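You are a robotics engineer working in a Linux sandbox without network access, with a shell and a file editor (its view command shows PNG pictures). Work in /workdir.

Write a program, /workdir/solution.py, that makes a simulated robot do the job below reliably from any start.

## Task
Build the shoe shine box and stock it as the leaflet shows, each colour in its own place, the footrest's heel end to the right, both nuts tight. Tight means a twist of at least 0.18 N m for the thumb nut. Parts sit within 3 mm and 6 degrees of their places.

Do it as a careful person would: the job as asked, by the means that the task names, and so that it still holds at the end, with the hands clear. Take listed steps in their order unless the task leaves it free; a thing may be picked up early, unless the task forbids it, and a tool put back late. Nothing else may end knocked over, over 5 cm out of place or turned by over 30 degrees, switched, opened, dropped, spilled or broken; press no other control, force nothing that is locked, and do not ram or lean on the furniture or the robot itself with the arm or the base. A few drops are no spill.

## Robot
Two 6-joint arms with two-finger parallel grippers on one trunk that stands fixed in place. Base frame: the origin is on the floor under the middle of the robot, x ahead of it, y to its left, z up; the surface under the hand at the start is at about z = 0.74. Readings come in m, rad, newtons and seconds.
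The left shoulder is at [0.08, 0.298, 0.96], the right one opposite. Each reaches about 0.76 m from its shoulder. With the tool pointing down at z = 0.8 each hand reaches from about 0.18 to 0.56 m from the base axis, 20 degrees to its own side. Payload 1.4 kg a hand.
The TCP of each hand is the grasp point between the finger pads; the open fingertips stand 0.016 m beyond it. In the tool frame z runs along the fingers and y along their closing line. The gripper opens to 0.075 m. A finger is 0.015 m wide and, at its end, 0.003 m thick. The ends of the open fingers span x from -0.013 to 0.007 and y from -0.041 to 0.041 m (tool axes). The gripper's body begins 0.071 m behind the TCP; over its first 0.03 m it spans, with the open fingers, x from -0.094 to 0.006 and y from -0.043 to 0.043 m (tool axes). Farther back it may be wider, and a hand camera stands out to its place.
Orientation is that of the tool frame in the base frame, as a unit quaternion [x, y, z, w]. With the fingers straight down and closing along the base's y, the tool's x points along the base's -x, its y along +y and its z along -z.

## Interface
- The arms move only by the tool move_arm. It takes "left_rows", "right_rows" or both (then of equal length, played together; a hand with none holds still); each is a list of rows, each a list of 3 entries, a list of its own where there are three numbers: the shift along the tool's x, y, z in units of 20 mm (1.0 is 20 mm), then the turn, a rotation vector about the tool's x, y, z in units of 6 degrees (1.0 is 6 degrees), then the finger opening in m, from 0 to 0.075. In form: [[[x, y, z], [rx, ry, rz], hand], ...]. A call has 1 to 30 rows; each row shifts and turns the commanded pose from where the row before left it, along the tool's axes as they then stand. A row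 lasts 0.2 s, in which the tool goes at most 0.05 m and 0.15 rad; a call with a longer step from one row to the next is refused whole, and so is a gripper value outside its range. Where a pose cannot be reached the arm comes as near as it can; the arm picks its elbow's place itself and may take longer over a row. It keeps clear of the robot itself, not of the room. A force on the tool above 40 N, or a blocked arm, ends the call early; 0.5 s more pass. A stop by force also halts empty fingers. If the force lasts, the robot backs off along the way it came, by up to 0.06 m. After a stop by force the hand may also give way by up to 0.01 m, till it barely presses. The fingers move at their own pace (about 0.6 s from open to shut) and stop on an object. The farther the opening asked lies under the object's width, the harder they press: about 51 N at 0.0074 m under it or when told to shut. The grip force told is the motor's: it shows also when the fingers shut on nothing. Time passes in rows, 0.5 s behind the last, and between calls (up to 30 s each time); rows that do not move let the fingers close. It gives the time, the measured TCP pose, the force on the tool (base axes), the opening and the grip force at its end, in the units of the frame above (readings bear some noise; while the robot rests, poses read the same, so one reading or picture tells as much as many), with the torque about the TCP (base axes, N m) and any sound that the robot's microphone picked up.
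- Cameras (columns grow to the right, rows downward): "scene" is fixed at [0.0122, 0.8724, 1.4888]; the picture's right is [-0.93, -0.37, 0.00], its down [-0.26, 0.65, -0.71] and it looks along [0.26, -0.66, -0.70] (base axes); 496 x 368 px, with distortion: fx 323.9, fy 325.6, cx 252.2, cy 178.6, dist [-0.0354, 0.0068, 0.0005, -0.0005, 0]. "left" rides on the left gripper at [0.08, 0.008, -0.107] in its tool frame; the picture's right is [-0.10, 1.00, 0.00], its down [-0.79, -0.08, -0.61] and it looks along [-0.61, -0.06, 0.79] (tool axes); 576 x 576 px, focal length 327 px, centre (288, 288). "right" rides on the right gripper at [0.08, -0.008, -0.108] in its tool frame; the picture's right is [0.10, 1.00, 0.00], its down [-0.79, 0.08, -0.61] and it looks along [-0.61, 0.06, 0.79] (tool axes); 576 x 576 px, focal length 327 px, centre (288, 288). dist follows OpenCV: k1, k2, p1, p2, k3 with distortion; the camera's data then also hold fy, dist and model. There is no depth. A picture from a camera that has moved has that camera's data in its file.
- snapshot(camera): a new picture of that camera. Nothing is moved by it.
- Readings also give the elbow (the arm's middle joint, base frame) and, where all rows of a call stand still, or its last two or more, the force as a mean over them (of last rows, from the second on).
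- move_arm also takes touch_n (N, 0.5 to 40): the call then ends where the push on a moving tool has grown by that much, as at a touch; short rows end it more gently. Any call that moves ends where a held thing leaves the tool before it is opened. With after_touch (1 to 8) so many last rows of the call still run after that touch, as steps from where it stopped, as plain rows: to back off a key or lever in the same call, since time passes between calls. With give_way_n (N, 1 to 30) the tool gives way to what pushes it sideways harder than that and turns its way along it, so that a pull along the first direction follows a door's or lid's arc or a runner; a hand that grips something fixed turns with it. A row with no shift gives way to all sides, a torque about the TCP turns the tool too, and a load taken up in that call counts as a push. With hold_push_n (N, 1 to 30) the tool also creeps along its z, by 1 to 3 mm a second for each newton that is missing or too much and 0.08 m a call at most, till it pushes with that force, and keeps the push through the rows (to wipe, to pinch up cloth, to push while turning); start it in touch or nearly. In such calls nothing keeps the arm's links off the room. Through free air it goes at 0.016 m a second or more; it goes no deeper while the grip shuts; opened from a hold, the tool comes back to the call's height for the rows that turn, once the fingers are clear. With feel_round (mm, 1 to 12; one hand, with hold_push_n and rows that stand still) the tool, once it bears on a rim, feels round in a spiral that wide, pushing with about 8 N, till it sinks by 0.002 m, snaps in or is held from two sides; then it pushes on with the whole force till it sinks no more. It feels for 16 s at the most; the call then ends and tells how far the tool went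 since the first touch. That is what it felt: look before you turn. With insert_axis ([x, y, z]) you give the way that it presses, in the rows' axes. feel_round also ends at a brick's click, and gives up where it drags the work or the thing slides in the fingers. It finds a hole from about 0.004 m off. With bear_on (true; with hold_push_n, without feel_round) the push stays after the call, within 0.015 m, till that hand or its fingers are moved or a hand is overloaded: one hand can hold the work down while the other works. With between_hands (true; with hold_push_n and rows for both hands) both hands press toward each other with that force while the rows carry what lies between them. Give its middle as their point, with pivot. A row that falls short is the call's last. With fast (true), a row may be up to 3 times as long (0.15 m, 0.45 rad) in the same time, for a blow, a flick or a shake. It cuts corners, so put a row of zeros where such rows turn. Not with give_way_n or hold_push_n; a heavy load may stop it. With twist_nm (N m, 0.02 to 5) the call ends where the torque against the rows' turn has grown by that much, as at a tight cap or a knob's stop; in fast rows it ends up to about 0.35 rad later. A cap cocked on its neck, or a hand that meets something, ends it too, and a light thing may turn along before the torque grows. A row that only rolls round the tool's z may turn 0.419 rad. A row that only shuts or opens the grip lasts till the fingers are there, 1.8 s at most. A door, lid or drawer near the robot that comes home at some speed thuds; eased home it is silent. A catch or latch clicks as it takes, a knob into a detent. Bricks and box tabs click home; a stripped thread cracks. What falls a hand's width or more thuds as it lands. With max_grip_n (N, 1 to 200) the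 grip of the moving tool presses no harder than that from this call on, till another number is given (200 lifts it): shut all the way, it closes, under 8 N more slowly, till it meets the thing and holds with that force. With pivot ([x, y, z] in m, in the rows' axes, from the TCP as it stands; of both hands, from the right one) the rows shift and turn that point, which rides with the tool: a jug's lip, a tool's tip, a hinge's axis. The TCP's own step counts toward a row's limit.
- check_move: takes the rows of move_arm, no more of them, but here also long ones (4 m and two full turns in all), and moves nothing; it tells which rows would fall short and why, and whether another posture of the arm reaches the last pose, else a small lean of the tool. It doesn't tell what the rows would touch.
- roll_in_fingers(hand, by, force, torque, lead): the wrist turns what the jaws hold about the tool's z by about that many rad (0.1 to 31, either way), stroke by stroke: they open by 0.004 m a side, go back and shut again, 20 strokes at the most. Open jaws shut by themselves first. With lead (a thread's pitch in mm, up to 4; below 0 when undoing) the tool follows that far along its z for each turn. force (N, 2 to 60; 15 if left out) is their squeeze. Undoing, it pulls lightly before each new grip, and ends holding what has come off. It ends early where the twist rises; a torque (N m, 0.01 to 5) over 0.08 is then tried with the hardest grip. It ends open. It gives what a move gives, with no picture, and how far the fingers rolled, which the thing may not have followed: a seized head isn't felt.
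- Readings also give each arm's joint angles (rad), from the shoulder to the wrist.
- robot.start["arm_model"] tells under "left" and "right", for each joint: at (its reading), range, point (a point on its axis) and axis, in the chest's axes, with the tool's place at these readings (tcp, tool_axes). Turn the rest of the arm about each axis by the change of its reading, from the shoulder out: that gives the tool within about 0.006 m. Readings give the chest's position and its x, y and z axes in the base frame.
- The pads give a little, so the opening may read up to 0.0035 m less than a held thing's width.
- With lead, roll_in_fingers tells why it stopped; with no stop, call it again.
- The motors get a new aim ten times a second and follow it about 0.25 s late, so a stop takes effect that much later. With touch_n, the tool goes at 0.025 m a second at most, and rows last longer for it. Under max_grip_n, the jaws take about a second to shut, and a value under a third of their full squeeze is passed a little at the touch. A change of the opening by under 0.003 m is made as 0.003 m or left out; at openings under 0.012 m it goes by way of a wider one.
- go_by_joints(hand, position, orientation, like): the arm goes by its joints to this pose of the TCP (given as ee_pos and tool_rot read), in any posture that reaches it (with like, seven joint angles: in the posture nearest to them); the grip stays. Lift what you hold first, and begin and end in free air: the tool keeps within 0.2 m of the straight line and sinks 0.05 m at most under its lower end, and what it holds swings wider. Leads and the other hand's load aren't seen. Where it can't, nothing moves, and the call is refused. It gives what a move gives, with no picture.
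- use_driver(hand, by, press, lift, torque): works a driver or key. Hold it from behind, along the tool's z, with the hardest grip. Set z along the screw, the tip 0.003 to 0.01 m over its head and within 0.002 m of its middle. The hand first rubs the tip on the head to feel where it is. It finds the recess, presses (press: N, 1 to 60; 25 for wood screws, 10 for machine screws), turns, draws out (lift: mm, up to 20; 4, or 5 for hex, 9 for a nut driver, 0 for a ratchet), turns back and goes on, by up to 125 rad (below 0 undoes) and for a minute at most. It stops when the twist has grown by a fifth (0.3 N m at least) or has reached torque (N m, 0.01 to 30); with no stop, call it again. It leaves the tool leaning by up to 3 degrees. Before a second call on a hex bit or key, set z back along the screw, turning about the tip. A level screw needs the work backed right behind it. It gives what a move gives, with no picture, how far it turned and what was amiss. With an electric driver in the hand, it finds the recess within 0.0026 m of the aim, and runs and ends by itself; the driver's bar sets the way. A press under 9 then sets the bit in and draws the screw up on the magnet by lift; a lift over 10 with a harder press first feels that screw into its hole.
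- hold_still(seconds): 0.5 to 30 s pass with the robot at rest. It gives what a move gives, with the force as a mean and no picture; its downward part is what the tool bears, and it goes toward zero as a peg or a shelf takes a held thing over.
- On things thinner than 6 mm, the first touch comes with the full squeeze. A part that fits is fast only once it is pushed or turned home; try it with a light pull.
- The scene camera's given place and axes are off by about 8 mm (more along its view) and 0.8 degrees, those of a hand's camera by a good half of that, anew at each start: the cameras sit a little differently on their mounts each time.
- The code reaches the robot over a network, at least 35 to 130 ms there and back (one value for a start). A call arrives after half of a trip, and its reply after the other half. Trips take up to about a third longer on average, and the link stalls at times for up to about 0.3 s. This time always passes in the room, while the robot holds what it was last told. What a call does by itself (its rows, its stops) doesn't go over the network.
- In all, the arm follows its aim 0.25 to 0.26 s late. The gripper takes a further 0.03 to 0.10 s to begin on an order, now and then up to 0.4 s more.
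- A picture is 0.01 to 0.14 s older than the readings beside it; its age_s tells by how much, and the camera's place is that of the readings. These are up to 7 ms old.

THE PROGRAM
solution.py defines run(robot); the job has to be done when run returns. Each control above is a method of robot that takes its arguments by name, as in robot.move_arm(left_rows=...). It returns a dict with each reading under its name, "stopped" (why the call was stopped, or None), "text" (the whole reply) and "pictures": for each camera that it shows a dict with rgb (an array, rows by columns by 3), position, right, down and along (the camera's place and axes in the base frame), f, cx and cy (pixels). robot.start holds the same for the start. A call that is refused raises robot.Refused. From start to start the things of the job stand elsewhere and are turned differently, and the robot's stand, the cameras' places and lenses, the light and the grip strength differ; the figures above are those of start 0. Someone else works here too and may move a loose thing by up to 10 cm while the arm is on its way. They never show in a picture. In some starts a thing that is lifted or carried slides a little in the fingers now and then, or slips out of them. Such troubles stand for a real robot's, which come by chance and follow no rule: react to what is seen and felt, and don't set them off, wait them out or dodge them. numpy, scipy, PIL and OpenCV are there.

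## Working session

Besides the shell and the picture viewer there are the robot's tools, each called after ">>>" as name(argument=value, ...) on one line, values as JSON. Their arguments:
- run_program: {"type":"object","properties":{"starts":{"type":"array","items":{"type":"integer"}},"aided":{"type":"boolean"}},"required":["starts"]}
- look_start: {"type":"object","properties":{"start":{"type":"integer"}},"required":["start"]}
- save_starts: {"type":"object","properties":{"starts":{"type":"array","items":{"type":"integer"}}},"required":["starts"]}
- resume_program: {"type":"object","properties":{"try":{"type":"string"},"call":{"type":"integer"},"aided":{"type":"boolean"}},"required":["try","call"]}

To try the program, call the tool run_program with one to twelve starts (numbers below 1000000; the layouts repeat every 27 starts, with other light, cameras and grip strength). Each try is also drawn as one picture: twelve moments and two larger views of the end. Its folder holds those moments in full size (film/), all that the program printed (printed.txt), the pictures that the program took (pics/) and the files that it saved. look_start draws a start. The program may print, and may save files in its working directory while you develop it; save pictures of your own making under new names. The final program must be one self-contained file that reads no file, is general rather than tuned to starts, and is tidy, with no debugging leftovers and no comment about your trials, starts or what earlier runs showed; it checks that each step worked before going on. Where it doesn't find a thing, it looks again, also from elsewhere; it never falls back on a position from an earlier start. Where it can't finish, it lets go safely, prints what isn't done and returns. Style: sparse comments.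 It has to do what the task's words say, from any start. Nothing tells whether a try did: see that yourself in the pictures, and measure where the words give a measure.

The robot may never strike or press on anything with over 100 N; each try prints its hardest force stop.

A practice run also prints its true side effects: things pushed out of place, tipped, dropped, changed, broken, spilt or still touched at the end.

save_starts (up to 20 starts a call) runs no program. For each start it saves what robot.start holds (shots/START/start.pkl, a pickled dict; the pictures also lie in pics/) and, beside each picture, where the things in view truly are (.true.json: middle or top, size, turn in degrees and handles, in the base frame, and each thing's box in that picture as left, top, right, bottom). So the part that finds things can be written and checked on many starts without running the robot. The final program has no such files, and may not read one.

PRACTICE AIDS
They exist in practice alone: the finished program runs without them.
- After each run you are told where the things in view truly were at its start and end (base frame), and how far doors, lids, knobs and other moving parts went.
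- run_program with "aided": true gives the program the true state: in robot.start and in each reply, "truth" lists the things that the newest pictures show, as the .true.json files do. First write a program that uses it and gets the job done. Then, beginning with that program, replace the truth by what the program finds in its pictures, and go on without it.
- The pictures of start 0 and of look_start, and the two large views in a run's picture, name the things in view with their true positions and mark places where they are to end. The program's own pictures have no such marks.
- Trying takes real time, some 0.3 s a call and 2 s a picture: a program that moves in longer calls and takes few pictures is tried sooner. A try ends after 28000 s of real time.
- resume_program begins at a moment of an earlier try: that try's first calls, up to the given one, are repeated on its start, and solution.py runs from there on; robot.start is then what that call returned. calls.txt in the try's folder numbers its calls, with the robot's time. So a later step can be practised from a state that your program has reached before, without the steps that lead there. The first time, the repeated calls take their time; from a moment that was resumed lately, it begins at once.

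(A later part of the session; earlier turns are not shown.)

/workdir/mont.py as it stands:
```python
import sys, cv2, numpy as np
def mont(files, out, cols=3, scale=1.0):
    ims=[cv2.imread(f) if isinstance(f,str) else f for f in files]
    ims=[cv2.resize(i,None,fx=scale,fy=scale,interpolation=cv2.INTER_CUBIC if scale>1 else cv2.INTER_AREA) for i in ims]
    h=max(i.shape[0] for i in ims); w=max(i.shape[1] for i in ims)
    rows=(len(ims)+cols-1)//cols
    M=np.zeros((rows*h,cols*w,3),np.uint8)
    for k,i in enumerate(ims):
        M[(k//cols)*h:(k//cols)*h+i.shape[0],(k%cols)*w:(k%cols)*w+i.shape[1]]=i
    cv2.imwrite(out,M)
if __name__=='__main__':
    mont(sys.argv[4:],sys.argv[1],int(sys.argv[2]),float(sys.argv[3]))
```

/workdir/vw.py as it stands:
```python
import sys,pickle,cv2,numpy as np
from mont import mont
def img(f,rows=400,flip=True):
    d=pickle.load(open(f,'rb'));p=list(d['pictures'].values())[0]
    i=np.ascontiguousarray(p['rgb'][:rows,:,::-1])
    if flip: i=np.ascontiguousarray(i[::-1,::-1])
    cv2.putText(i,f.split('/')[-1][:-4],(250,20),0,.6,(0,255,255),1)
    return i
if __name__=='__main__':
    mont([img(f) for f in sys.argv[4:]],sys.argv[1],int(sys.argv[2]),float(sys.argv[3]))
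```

```bash
cd /workdir; cat dev/base0.py dev/kin0.py dev/surv0.py dev/surv1.py; cat dev/t3.py; cat solution.py
```

```text
import numpy as np, pickle, os, sys, time
VERB=False
from scipy.spatial.transform import Rotation as Rot
import cv2
np.set_printoptions(precision=4,suppress=True,linewidth=200)
DOWN=np.array([[-1,0,0],[0,1,0],[0,0,-1.]])
def Rz(a): return Rot.from_rotvec([0,0,a]).as_matrix()
def Ry(a): return Rot.from_rotvec([0,a,0]).as_matrix()
def Rx(a): return Rot.from_rotvec([a,0,0]).as_matrix()
def down(yaw,pitch=0,roll=0): return Rz(np.radians(yaw))@Ry(-np.radians(pitch))@Rx(np.radians(roll))@DOWN
class A:
    def __init__(s,robot):
        s.r=robot; s.last=robot.start; s.gap={'left':.075,'right':.075}; s.n=0; s.log=[]
    def pose(s,h):
        return np.array(s.last[h+'_ee_pos']),Rot.from_quat(s.last[h+'_tool_rot']).as_matrix()
    def rows(s,h,p,R,gap=None,step=.03,rstep=.12):
        p0,R0=s.pose(h); p=np.array(p,float)
        if gap is not None: s.gap[h]=gap
        w=Rot.from_matrix(R0.T@R).as_rotvec()
        n=max(1,int(np.ceil(max(np.linalg.norm(p-p0)/step,np.linalg.norm(w)/rstep))))
        out=[];Rc=R0
        for i in range(n):
            out.append([list(Rc.T@(p-p0)/n/.02),list(w/n/np.radians(6)),s.gap[h]])
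            Rc=Rc@Rot.from_rotvec(w/n).as_matrix()
        return [[[float(a) for a in r[0]],[float(a) for a in r[1]],float(r[2])] for r in out]
    def go(s,h,p,R,gap=None,step=.03,rstep=.12,**k):
        rows=s.rows(h,p,R,gap,step,rstep)
        for i in range(0,len(rows),30):
            s.last=s.r.move_arm(**{h+'_rows':rows[i:i+30]},**k)
        q,Q=s.pose(h)
        if VERB: print(h,'go',np.array(p),'err mm',(q-p)*1e3,'deg',np.degrees(Rot.from_matrix(Q@R.T).as_rotvec()),s.last['stopped'],list(s.last.get('pictures',{})))
        return s.last
    def snap(s,h,name):
        r=s.r.snapshot(camera=h)
        pickle.dump({k:v for k,v in r.items()},open(name+'.pkl','wb'))
        return r
class Kin:
    def __init__(s,model,chest):
        k=[0,1,3,4,5,6]
        s.at=np.array(model['at'])[k]; s.rng=np.array(model['range'])[k]
        s.pt=np.array(model['point'])[k]+chest; s.ax=np.array(model['axis'])[k]
        s.ax/=np.linalg.norm(s.ax,axis=1)[:,None]
        s.tcp=np.array(model['tcp'])+chest
        s.R=Rot.from_matrix(np.array(model['tool_axes']).T).as_matrix()
    def fk(s,q,jac=False):
        R=np.eye(3);t=np.zeros(3);P=[];A=[]
        for i in range(6):
            P.append(R@s.pt[i]+t);A.append(R@s.ax[i])
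            Q=Rot.from_rotvec(s.ax[i]*(q[i]-s.at[i])).as_matrix()
            t=t+R@(s.pt[i]-Q@s.pt[i]);R=R@Q
        p=R@s.tcp+t
        if jac:
            P=np.array(P);A=np.array(A)
            return p,R@s.R,np.r_[np.cross(A,p-P).T,A.T],P,A
        return p,R@s.R
    def ik(s,p,R,q):
        q=np.array(q,float)
        for i in range(60):
            a,B,J,_,_=s.fk(q,True)
            e=np.r_[p-a,Rot.from_matrix(R@B.T).as_rotvec()]
            if np.abs(e).max()<1e-6: break
            W=np.array([1,1,1,.2,.2,.2]);Jw=J*W[:,None]
            d=np.linalg.solve(Jw.T@Jw+1e-5*np.eye(6),Jw.T@(e*W))
            q=np.clip(q+d*min(1,.3/np.abs(d).max()),s.rng[:,0],s.rng[:,1])
        return q,np.abs(e).max()<1e-4
def Q(r,h): return np.array(r[h+'_joint angles'])[[0,1,3,4,5,6]]
CAM={'left':(np.array([.08,.008,-.107])),'right':np.array([.08,-.008,-.108])}
def camR(h):
    sg=1 if h=='left' else -1
    r=np.array([-.098*sg,.995,0]);a=np.array([-.61,-.06*sg,.79]);a/=np.linalg.norm(a);d=np.cross(a,r);d/=np.linalg.norm(d)
    return np.c_[np.cross(d,a),d,a]
class S(A):
    def __init__(s,robot):
        A.__init__(s,robot)
        s.k={h:Kin(robot.start['arm_model'][h],np.array(robot.start['chest position'])) for h in('left','right')}
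    def look(s,h,name,tgt,yaw,pitch,dist,pix=(288,150),zsafe=None,roll=0):
        R=down(yaw,pitch,roll)
        ray=R@camR(h)@np.array([(pix[0]-288)/327,(pix[1]-288)/327,1]);ray/=np.linalg.norm(ray)
        p=np.array(tgt)-ray*dist-R@CAM[h]
        q,ok=s.k[h].ik(p,R,Q(s.last,h))
        if not ok: print(name,'unreachable',p);return
        if zsafe:
            p0,R0=s.pose(h)
            if p0[2]<zsafe: s.go(h,[p0[0],p0[1],zsafe],R0)
            if p[2]<zsafe: s.go(h,[p[0],p[1],zsafe],R)
        s.go(h,p,R)
        r=s.r.snapshot(camera=h)
        d=dict(s.last);d['pictures']=r['pictures'];d['truth']=r.get('truth');d['hand']=h
        pickle.dump(d,open(name+'.pkl','wb'))
def overview(a):
    for h,sg in(('left',1),('right',-1)):
        p,R=a.pose(h);a.go(h,[p[0],p[1],max(p[2],1.0)],R)
        a.go(h,[.24,.42*sg,1.02],down(25*sg))
    for h,sg in(('left',1),('right',-1)):
        for i,(x,y,z,yaw,pitch) in enumerate([(.26,.44,1.02,20,0),(.44,.46,1.06,15,12),(.47,.28,1.07,0,22),(.43,.10,1.06,-20,12),(.28,.13,1.02,-20,0)]):
            a.go(h,[x,y*sg,z],down(yaw*sg,pitch))
            r=a.r.snapshot(camera=h);d=dict(a.last);d['pictures']=r['pictures'];d['truth']=r.get('truth');d['hand']=h
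            pickle.dump(d,open(f'ov_{h}{i}.pkl','wb'))
        a.go(h,[.2,.5*sg,1.0],down(50*sg))
    pickle.dump(a.r.snapshot(camera='scene'),open('scene.pkl','wb'))
    pickle.dump(a.r.start,open('start.pkl','wb'))
def calib(a,N):
    b=[t for t in a.r.start['truth'] if t['name']=='shine box'][0];B=np.array(b['centre'])+[0,0,.02]
    rng=np.random.default_rng(1)
    for h,sg in(('left',1),('right',-1)):
        i=0
        for tries in range(2000):
            R=down(rng.uniform(-100,100)-30*sg,rng.uniform(-10,40),rng.uniform(-20,20))
            ray=R@camR(h)@np.array([0,-.45,1]);ray/=np.linalg.norm(ray)
            p=B+np.r_[rng.uniform(-.06,.06,2),0]-ray*rng.uniform(.22,.42)-R@CAM[h]
            q,ok=a.k[h].ik(p,R,np.array([.5*sg*sg,.3,1.5,1.2,1.57,0]))
            if not ok or p[2]<.91 or p[0]<.25 or p[0]>B[0]+.08 or (np.minimum(q-a.k[h].rng[:,0],a.k[h].rng[:,1]-q)<.08).any(): continue
            q0=Q(a.last,h);n=int(np.abs(q-q0).max()/.09)+1
            T0=a.pose(h);rows=[]
            for j in range(1,n+1):
                T1=a.k[h].fk(q0+(q-q0)*j/n)
                if T1[0][2]<.905: break
                rows.append([[float(x) for x in T0[1].T@(T1[0]-T0[0])/.02],[float(x) for x in Rot.from_matrix(T0[1].T@T1[1]).as_rotvec()/np.radians(6)],.075]);T0=T1
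            if len(rows)<n or n>30 or max(np.linalg.norm(r[0]) for r in rows)>2.4 or max(np.linalg.norm(r[1]) for r in rows)>1.4: continue
            a.last=a.r.move_arm(**{h+'_rows':rows})
            r=a.r.snapshot(camera=h);d=dict(a.last);d['pictures']=r['pictures'];d['hand']=h;d['q0']=q0
            pickle.dump(d,open(f'cal_{h}{i}.pkl','wb'));i+=1
            if i==N: break
        p,R=a.pose(h);a.go(h,[.3,.3*sg,1.0],down(0));a.go(h,[.2,.5*sg,1.0],down(50*sg))
exec(open('/workdir/dev/fitlib.py').read())
from scipy.spatial.transform import Rotation as Rot
exec(open('dev/kin0.py').read())
for n in(7,9,12):
  D=pickle.load(open(f'tmp/cal{n}.pkl','rb'));st=pickle.load(open(f'runs/007_start{n}/start.pkl','rb'))
  for h in('left','right'):
    k=Kin(st['arm_model'][h],np.array(st['chest position']));S=[v for (hh,i),v in D.items() if hh==h]
    if len(S)<15: continue
    rows=[];ys=[]
    for T,read,q,q0 in S:
        p,R,J,P,A=k.fk(q,True);c=read[:3,3]
        Jc=np.r_[np.cross(A,c-P).T,A.T]
        coms=[(P[1]+P[2])/2,(P[2]+P[3])/2,P[4],p-R[:,2]*.1-R[:,0]*.044];ms=[1.3,1.,.7,.8];first=[1,2,3,5]
        tau=np.array([sum(m*np.cross(cm-P[j],[0,0,-9.81])@A[j] for cm,m,f in zip(coms,ms,first) if j<=f) for j in range(6)])
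        Rr=read[:3,:3];M=np.block([[Rr,0*Rr],[0*Rr,Rr]])
        base=np.block([[np.eye(3),-skew(c-P[0])],[np.zeros((3,3)),np.eye(3)]])
        rad=np.cross(A[1],EZ);tw=lambda a,o:np.r_[np.cross(a,c-o),a];tr=lambda a:np.r_[unit(a),0,0,0]
        rows.append(dict(off=Jc,sag=(Jc*tau)[:,1:5],bl=Jc*np.sign(q-q0),cam=M,xyz=base[:,:3],tilt=base[:,3:5],twist=np.c_[tw(rad,P[1]),tr(A[1]),tw(np.cross(A[3],A[4]),P[4])],
           len=np.c_[tr(P[2]-P[1]),tr(P[3]-P[2]),tr(np.cross(A[3],A[4])),tr(rad)],ecc=np.c_[Jc*np.sin(q),Jc*np.cos(q)]));ys.append(offset(T,read))
    W=np.tile([3e3]*3+[1000]*3,len(S));y=np.concatenate(ys);b=['off','cam','bl','sag','xyz']
    for keys in(b,b+['tilt'],b+['twist'],b+['len'],b+['ecc'],b+['tilt','twist','len']):
        A=np.vstack([np.hstack([r[k_] for k_ in keys]) for r in rows])
        x=np.linalg.solve((A*W[:,None]).T@(A*W[:,None])+np.eye(A.shape[1])*1000,(A*W[:,None]).T@(y*W));e=(y-A@x).reshape(-1,6)
        print(n,h,keys[5:],(e.std(0)*[1e3,1e3,1e3,57,57,57]).round(2))
        if len(keys)==8:
            i=0;s=''
            for k_ in keys: m=rows[0][k_].shape[1];s+=f' {k_} {(x[i:i+m]*1e3).round(1)}';i+=m
            print('    ',s)
import numpy as np, pickle, os, sys, time
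VERB=False
from scipy.spatial.transform import Rotation as Rot
import cv2
np.set_printoptions(precision=4,suppress=True,linewidth=200)
DOWN=np.array([[-1,0,0],[0,1,0],[0,0,-1.]])
def Rz(a): return Rot.from_rotvec([0,0,a]).as_matrix()
def Ry(a): return Rot.from_rotvec([0,a,0]).as_matrix()
def Rx(a): return Rot.from_rotvec([a,0,0]).as_matrix()
def down(yaw,pitch=0,roll=0): return Rz(np.radians(yaw))@Ry(-np.radians(pitch))@Rx(np.radians(roll))@DOWN
class A:
    def __init__(s,robot):
        s.r=robot; s.last=robot.start; s.gap={'left':.075,'right':.075}; s.n=0; s.log=[]
    def pose(s,h):
        return np.array(s.last[h+'_ee_pos']),Rot.from_quat(s.last[h+'_tool_rot']).as_matrix()
    def rows(s,h,p,R,gap=None,step=.03,rstep=.12):
        p0,R0=s.pose(h); p=np.array(p,float)
        if gap is not None: s.gap[h]=gap
        w=Rot.from_matrix(R0.T@R).as_rotvec()
        n=max(1,int(np.ceil(max(np.linalg.norm(p-p0)/step,np.linalg.norm(w)/rstep))))
        out=[];Rc=R0
        for i in range(n):
            out.append([list(Rc.T@(p-p0)/n/.02),list(w/n/np.radians(6)),s.gap[h]])
            Rc=Rc@Rot.from_rotvec(w/n).as_matrix()
        return [[[float(a) for a in r[0]],[float(a) for a in r[1]],float(r[2])] for r in out]
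    def go(s,h,p,R,gap=None,step=.03,rstep=.12,**k):
        rows=s.rows(h,p,R,gap,step,rstep)
        for i in range(0,len(rows),30):
            s.last=s.r.move_arm(**{h+'_rows':rows[i:i+30]},**k)
        q,Q=s.pose(h)
        if VERB: print(h,'go',np.array(p),'err mm',(q-p)*1e3,'deg',np.degrees(Rot.from_matrix(Q@R.T).as_rotvec()),s.last['stopped'],list(s.last.get('pictures',{})))
        return s.last
    def snap(s,h,name):
        r=s.r.snapshot(camera=h)
        pickle.dump({k:v for k,v in r.items()},open(name+'.pkl','wb'))
        return r
class Kin:
    def __init__(s,model,chest):
        k=[0,1,3,4,5,6]
        s.at=np.array(model['at'])[k]; s.rng=np.array(model['range'])[k]
        s.pt=np.array(model['point'])[k]+chest; s.ax=np.array(model['axis'])[k]
        s.ax/=np.linalg.norm(s.ax,axis=1)[:,None]
        s.tcp=np.array(model['tcp'])+chest
        s.R=Rot.from_matrix(np.array(model['tool_axes']).T).as_matrix()
    def fk(s,q,jac=False):
        R=np.eye(3);t=np.zeros(3);P=[];A=[]
        for i in range(6):
            P.append(R@s.pt[i]+t);A.append(R@s.ax[i])
            Q=Rot.from_rotvec(s.ax[i]*(q[i]-s.at[i])).as_matrix()
            t=t+R@(s.pt[i]-Q@s.pt[i]);R=R@Q
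        p=R@s.tcp+t
        if jac:
            P=np.array(P);A=np.array(A)
            return p,R@s.R,np.r_[np.cross(A,p-P).T,A.T],P,A
        return p,R@s.R
    def ik(s,p,R,q):
        q=np.array(q,float)
        for i in range(60):
            a,B,J,_,_=s.fk(q,True)
            e=np.r_[p-a,Rot.from_matrix(R@B.T).as_rotvec()]
            if np.abs(e).max()<1e-6: break
            W=np.array([1,1,1,.2,.2,.2]);Jw=J*W[:,None]
            d=np.linalg.solve(Jw.T@Jw+1e-5*np.eye(6),Jw.T@(e*W))
            q=np.clip(q+d*min(1,.3/np.abs(d).max()),s.rng[:,0],s.rng[:,1])
        return q,np.abs(e).max()<1e-4
def Q(r,h): return np.array(r[h+'_joint angles'])[[0,1,3,4,5,6]]
CAM={'left':(np.array([.08,.008,-.107])),'right':np.array([.08,-.008,-.108])}
def camR(h):
    sg=1 if h=='left' else -1
    r=np.array([-.098*sg,.995,0]);a=np.array([-.61,-.06*sg,.79]);a/=np.linalg.norm(a);d=np.cross(a,r);d/=np.linalg.norm(d)
    return np.c_[np.cross(d,a),d,a]
class S(A):
    def __init__(s,robot):
        A.__init__(s,robot)
        s.k={h:Kin(robot.start['arm_model'][h],np.array(robot.start['chest position'])) for h in('left','right')}
    def look(s,h,name,tgt,yaw,pitch,dist,pix=(288,150),zsafe=None,roll=0):
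        R=down(yaw,pitch,roll)
        ray=R@camR(h)@np.array([(pix[0]-288)/327,(pix[1]-288)/327,1]);ray/=np.linalg.norm(ray)
        p=np.array(tgt)-ray*dist-R@CAM[h]
        q,ok=s.k[h].ik(p,R,Q(s.last,h))
        if not ok: print(name,'unreachable',p);return
        if zsafe:
            p0,R0=s.pose(h)
            if p0[2]<zsafe: s.go(h,[p0[0],p0[1],zsafe],R0)
            if p[2]<zsafe: s.go(h,[p[0],p[1],zsafe],R)
        s.go(h,p,R)
        r=s.r.snapshot(camera=h)
        d=dict(s.last);d['pictures']=r['pictures'];d['truth']=r.get('truth');d['hand']=h
        pickle.dump(d,open(name+'.pkl','wb'))
def overview(a):
    for h,sg in(('left',1),('right',-1)):
        p,R=a.pose(h);a.go(h,[p[0],p[1],max(p[2],1.0)],R)
        a.go(h,[.24,.42*sg,1.02],down(25*sg))
    for h,sg in(('left',1),('right',-1)):
        for i,(x,y,z,yaw,pitch) in enumerate([(.26,.44,1.02,20,0),(.44,.46,1.06,15,12),(.47,.28,1.07,0,22),(.43,.10,1.06,-20,12),(.28,.13,1.02,-20,0)]):
            a.go(h,[x,y*sg,z],down(yaw*sg,pitch))
            r=a.r.snapshot(camera=h);d=dict(a.last);d['pictures']=r['pictures'];d['truth']=r.get('truth');d['hand']=h
            pickle.dump(d,open(f'ov_{h}{i}.pkl','wb'))
        a.go(h,[.2,.5*sg,1.0],down(50*sg))
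    pickle.dump(a.r.snapshot(camera='scene'),open('scene.pkl','wb'))
    pickle.dump(a.r.start,open('start.pkl','wb'))
def calib(a,N):
    b=[t for t in a.r.start['truth'] if t['name']=='shine box'][0];B=np.array(b['centre'])+[0,0,.02]
    rng=np.random.default_rng(1)
    for h,sg in(('left',1),('right',-1)):
        i=0
        for tries in range(2000):
            R=down(rng.uniform(-100,100)-30*sg,rng.uniform(-10,40),rng.uniform(-20,20))
            ray=R@camR(h)@np.array([0,-.45,1]);ray/=np.linalg.norm(ray)
            p=B+np.r_[rng.uniform(-.06,.06,2),0]-ray*rng.uniform(.22,.42)-R@CAM[h]
            q,ok=a.k[h].ik(p,R,np.array([.5*sg*sg,.3,1.5,1.2,1.57,0]))
            if not ok or p[2]<.91 or p[0]<.25 or p[0]>B[0]+.08 or (np.minimum(q-a.k[h].rng[:,0],a.k[h].rng[:,1]-q)<.08).any(): continue
            q0=Q(a.last,h);n=int(np.abs(q-q0).max()/.09)+1
            T0=a.pose(h);rows=[]
            for j in range(1,n+1):
                T1=a.k[h].fk(q0+(q-q0)*j/n)
                if T1[0][2]<.905: break
                rows.append([[float(x) for x in T0[1].T@(T1[0]-T0[0])/.02],[float(x) for x in Rot.from_matrix(T0[1].T@T1[1]).as_rotvec()/np.radians(6)],.075]);T0=T1
            if len(rows)<n or n>30 or max(np.linalg.norm(r[0]) for r in rows)>2.4 or max(np.linalg.norm(r[1]) for r in rows)>1.4: continue
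            a.last=a.r.move_arm(**{h+'_rows':rows})
            r=a.r.snapshot(camera=h);d=dict(a.last);d['pictures']=r['pictures'];d['hand']=h;d['q0']=q0
            pickle.dump(d,open(f'cal_{h}{i}.pkl','wb'));i+=1
            if i==N: break
        p,R=a.pose(h);a.go(h,[.3,.3*sg,1.0],down(0));a.go(h,[.2,.5*sg,1.0],down(50*sg))
def run(robot):
    a=S(robot);overview(a);calib(a,28)
```

View /workdir/start0/pics/000_scene.png

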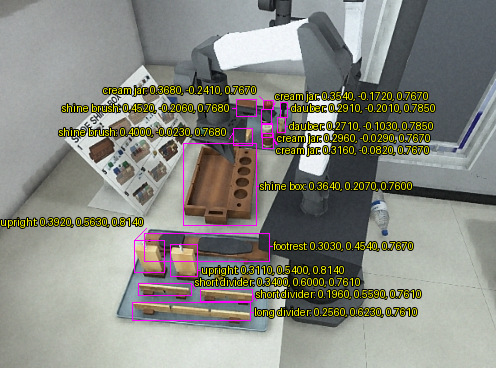

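```bash
cd /workdir; export OMP_NUM_THREADS=1 OPENBLAS_NUM_THREADS=1; python3 vw.py tmp/a.png 3 1 runs/005_start0/lt{0,1,2,3,4,5,6,7,8,9,10,12}.pkl; python3 vw.py tmp/b.png 3 1 runs/005_start0/rt{0,1,2,3,4,5,6,7,8,9,10,11}.pkl; ls runs/004_start0; python3 -c "
import json
for t in json.load(open('shots/0/pics/000_scene.true.json')) if isinstance(json.load(open('shots/0/pics/000_scene.true.json')),list) else json.load(open('shots/0/pics/000_scene.true.json')).items(): print(t)
" | cut -c1-3000
```

```text
calls.txt
film
film.png
leaf00.pkl
leaf01.pkl
leaf02.pkl
leaf03.pkl
leaf10.pkl
leaf11.pkl
leaf12.pkl
leaf13.pkl
leaf20.pkl
leaf21.pkl
leaf22.pkl
leaf23.pkl
pics
printed.txt
solution.py
('time_s', 0.0)
('things', [{'name': 'shine box', 'centre': [0.364, 0.207, 0.76], 'size': [0.332, 0.194, 0.04], 'yaw': -73.0, 'tilt': 0, 'foot_top_z': [0.74, 0.78], 'box': [183, 143, 256, 225]}, {'name': 'long divider', 'centre': [0.256, 0.623, 0.761], 'size': [0.269, 0.005, 0.031], 'yaw': -164.0, 'tilt': 0, 'foot_top_z': [0.746, 0.777], 'box': [132, 302, 250, 320]}, {'name': 'short divider', 'centre': [0.196, 0.559, 0.761], 'size': [0.005, 0.123, 0.031], 'yaw': -74.0, 'tilt': 0, 'foot_top_z': [0.746, 0.777], 'box': [200, 289, 252, 301]}, {'name': 'upright', 'centre': [0.311, 0.54, 0.814], 'size': [0.016, 0.05, 0.137], 'yaw': -74.0, 'tilt': 0, 'foot_top_z': [0.746, 0.883], 'box': [170, 244, 197, 276]}, {'name': 'short divider', 'centre': [0.34, 0.6, 0.761], 'size': [0.005, 0.123, 0.031], 'yaw': -74.0, 'tilt': 0, 'foot_top_z': [0.746, 0.777], 'box': [138, 283, 191, 295]}, {'name': 'upright', 'centre': [0.392, 0.563, 0.814], 'size': [0.016, 0.05, 0.137], 'yaw': -74.0, 'tilt': 0, 'foot_top_z': [0.746, 0.883], 'box': [134, 240, 164, 272]}, {'name': 'footrest', 'centre': [0.303, 0.454, 0.767],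 'size': [0.336, 0.05, 0.026], 'yaw': 16.0, 'tilt': 0, 'foot_top_z': [0.754, 0.78], 'box': [144, 233, 269, 261]}, {'name': 'cream jar', 'centre': [0.354, -0.172, 0.767], 'size': [0.04, 0.04, 0.046], 'yaw': -118.0, 'tilt': 0, 'foot_top_z': [0.744, 0.79], 'box': [261, 109, 271, 124]}, {'name': 'cream jar', 'centre': [0.296, -0.029, 0.767], 'size': [0.04, 0.04, 0.046], 'yaw': 8.0, 'tilt': 0, 'foot_top_z': [0.744, 0.79], 'box': [262, 133, 273, 148]}, {'name': 'cream jar', 'centre': [0.368, -0.241, 0.767], 'size': [0.04, 0.04, 0.046], 'yaw': -68.0, 'tilt': 0, 'foot_top_z': [0.744, 0.79], 'box': [263, 100, 273, 109]}, {'name': 'cream jar', 'centre': [0.316, -0.082, 0.767], 'size': [0.04, 0.04, 0.046], 'yaw': -162.0, 'tilt': 0, 'foot_top_z': [0.744, 0.79], 'box': [261, 123, 272, 137]}, {'name': 'dauber', 'centre': [0.291, -0.201, 0.785], 'size': [0.024, 0.024, 0.078], 'yaw': 102.0, 'tilt': 0, 'foot_top_z': [0.746, 0.824], 'box': [280, 102, 287, 117]}, {'name': 'dauber', 'centre': [0.271, -0.103, 0.785], 'size': [0.024, 0.024, 0.078], 'yaw': 102.0, 'tilt': 0, 'foot_top_z': [0.746, 0.824], 'box': [277, 117, 285, 132]}, {'name': 'shine brush', 'centre': [0.473, -0.117, 0.768], 'size': [0.078, 0.048, 0.048], 'yaw': 40.0, 'tilt': 0, 'foot_top_z': [0.744, 0.792]}, {'name': 'shine brush', 'centre': [0.452, -0.206, 0.768], 'size': [0.078, 0.048, 0.048], 'yaw': 12.0, 'tilt': 0, 'foot_top_z': [0.744, 0.792], 'box': [236, 99, 256, 116]}, {'name': 'shine brush', 'centre': [0.4, -0.023, 0.768], 'size': [0.078, 0.048, 0.048], 'yaw': 2.0, 'tilt': 0, 'foot_top_z': [0.744, 0.792], 'box': [233, 128, 252, 145]}])
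```

View /workdir/tmp/a.png

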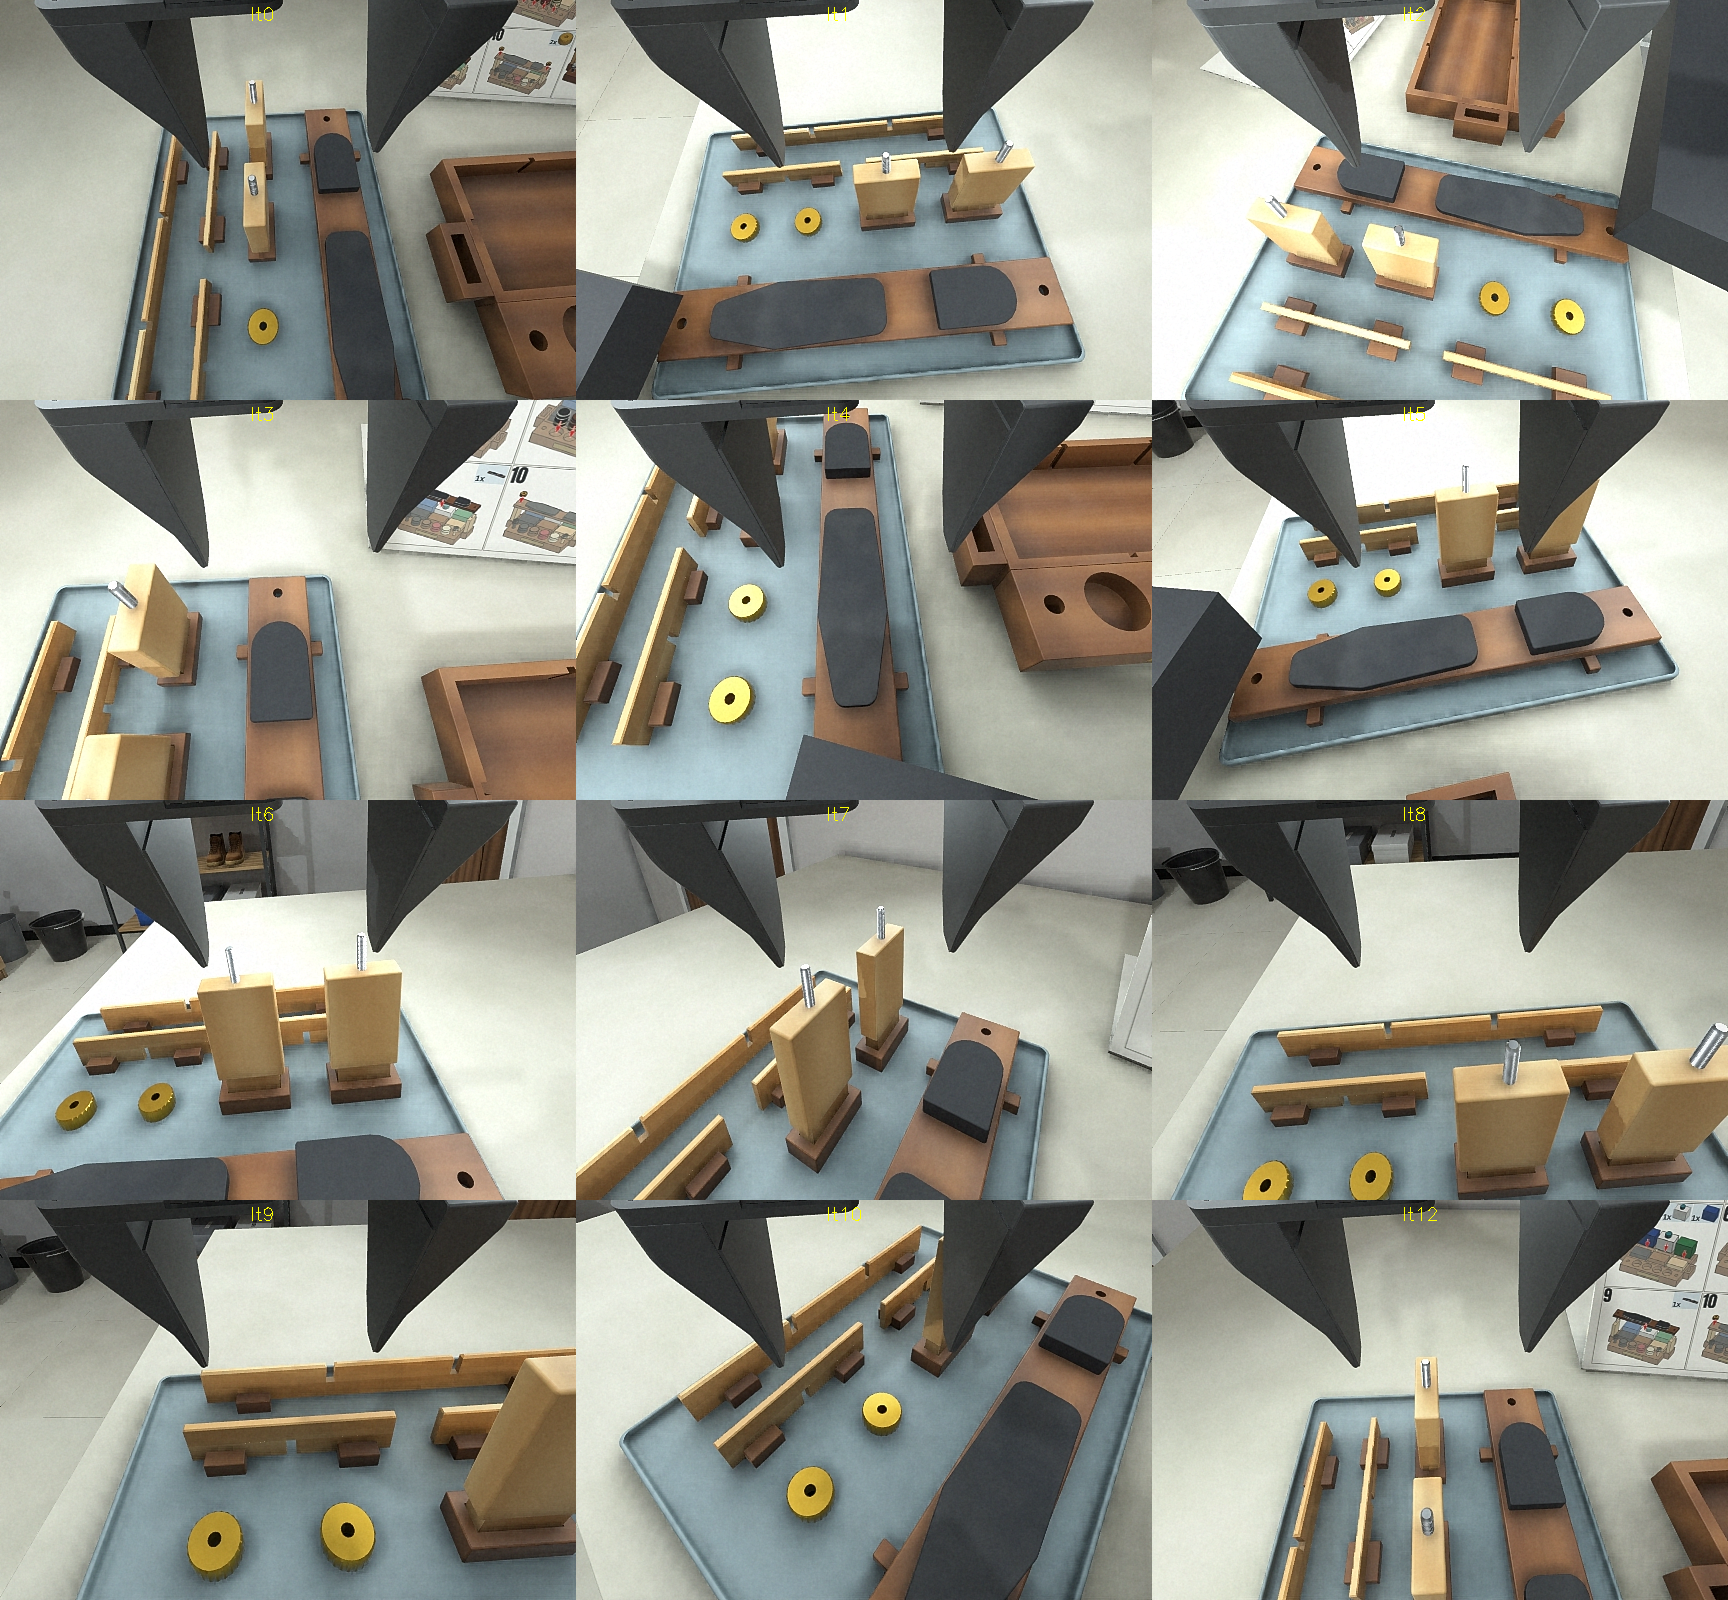

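View /workdir/tmp/b.png

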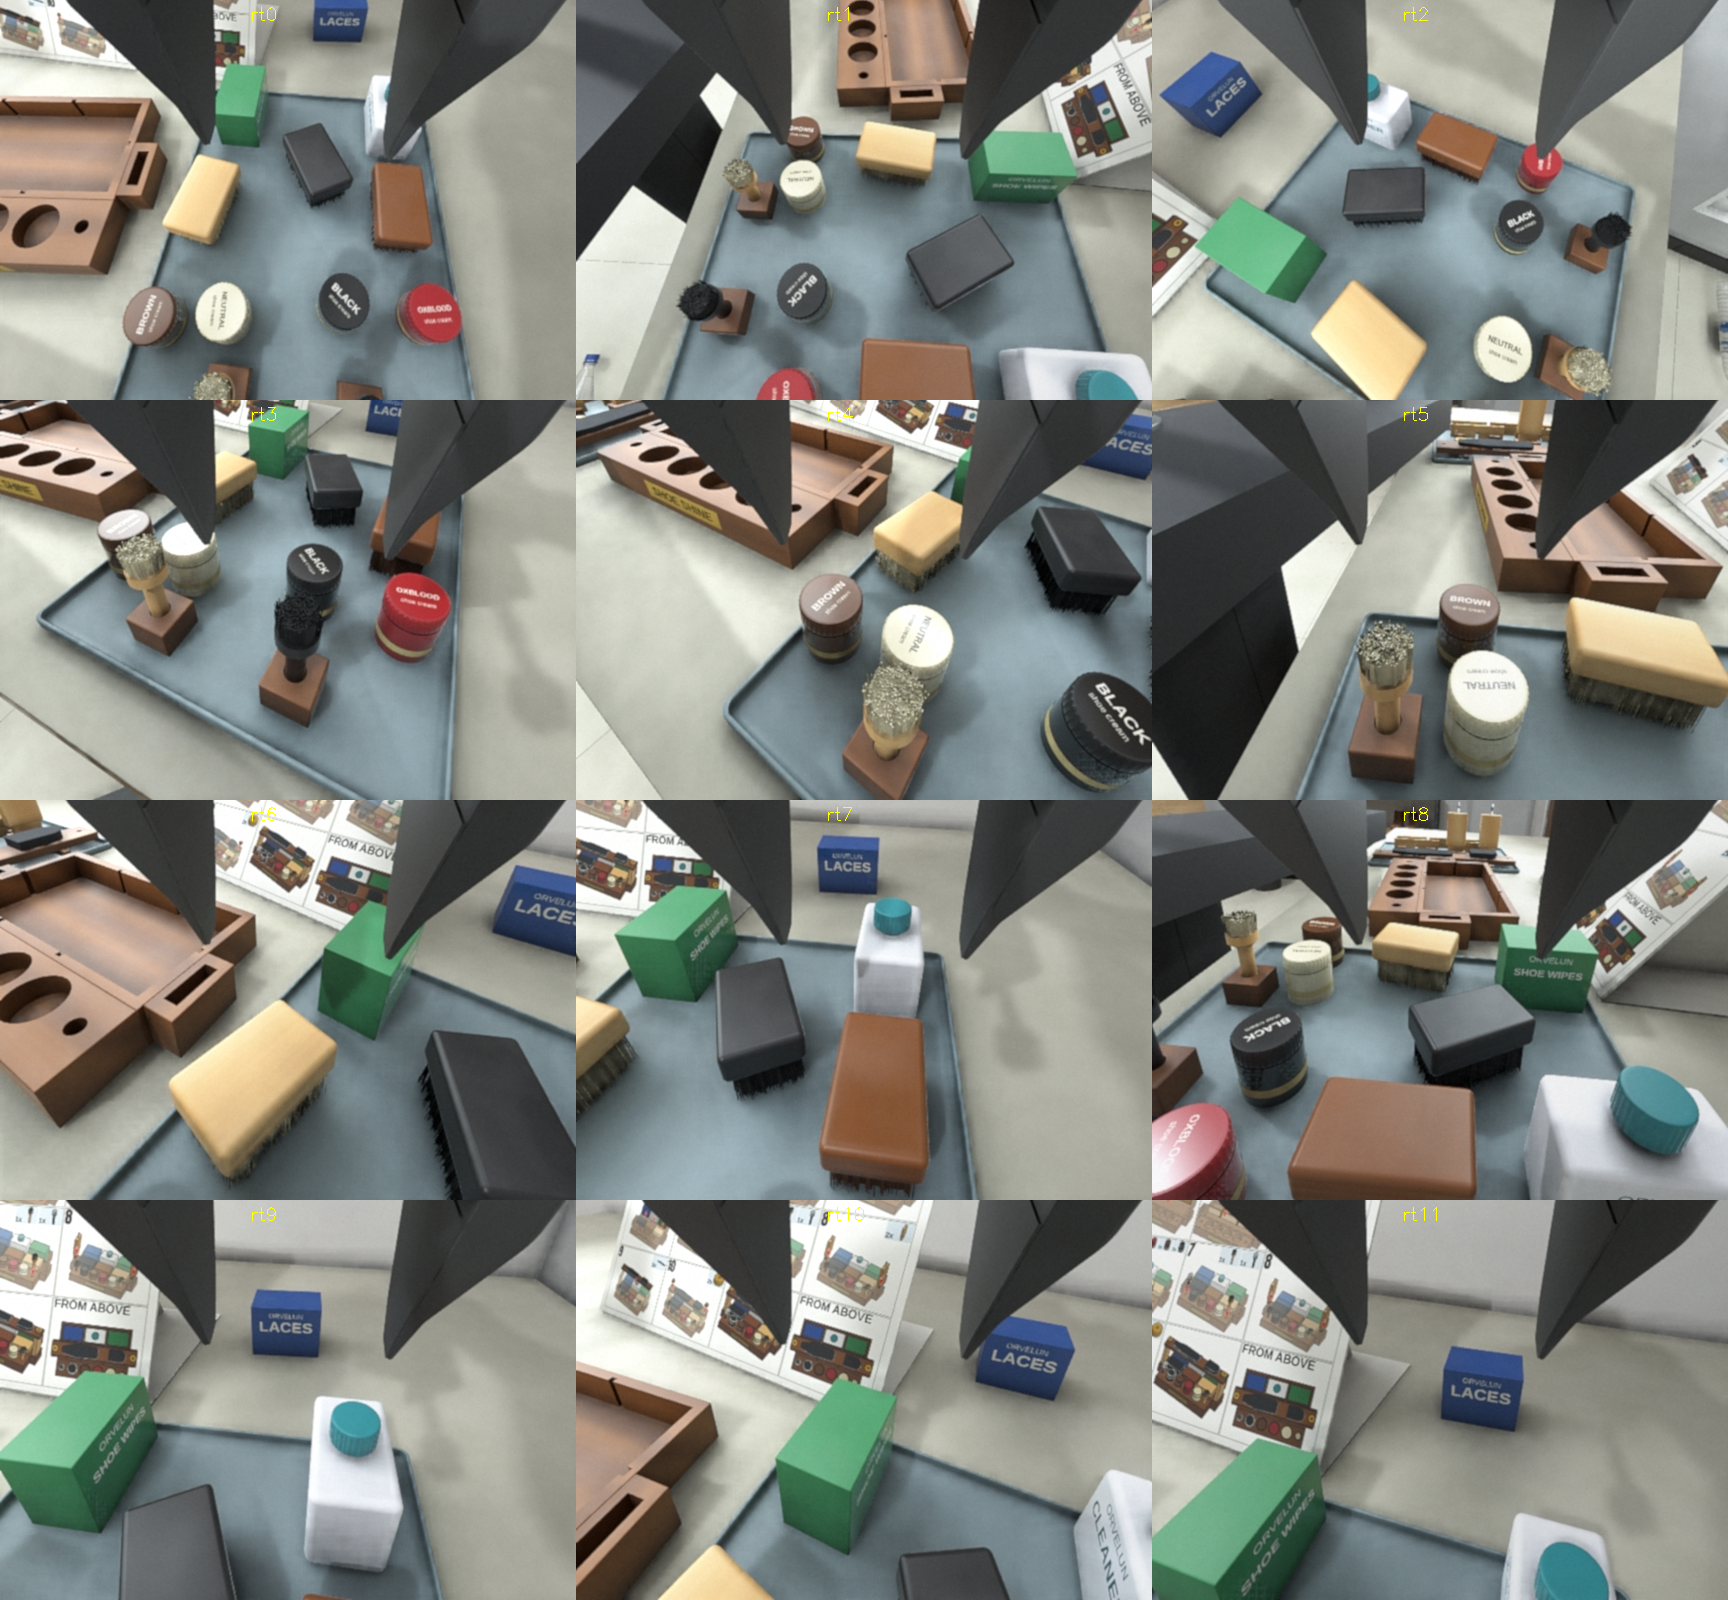

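```bash
cd /workdir; export OMP_NUM_THREADS=1 OPENBLAS_NUM_THREADS=1; cat > crop.py <<'E'
import sys,cv2,numpy as np
from vw import img
from mont import mont
# crop.py out cols scale file:x0,y0,x1,y1 ... (flipped coordinates)
ims=[]
for a in sys.argv[4:]:
    f,b=a.split(':');x0,y0,x1,y1=map(int,b.split(','));ims.append(img(f)[y0:y1,x0:x1])
mont(ims,sys.argv[1],int(sys.argv[2]),float(sys.argv[3]))
E
R=runs/005_start0; python3 crop.py tmp/a.png 2 3.2 $R/lt9.pkl:170,190,420,390 $R/lt6.pkl:180,120,430,320 $R/lt7.pkl:160,90,410,290 $R/lt3.pkl:90,150,340,350;  python3 crop.py tmp/b.png 2 3.2 $R/rt5.pkl:170,190,420,390 $R/rt3.pkl:220,130,470,330 $R/rt5.pkl:326,170,576,370 $R/rt9.pkl:230,180,480,380
```

```text
(no output)
```

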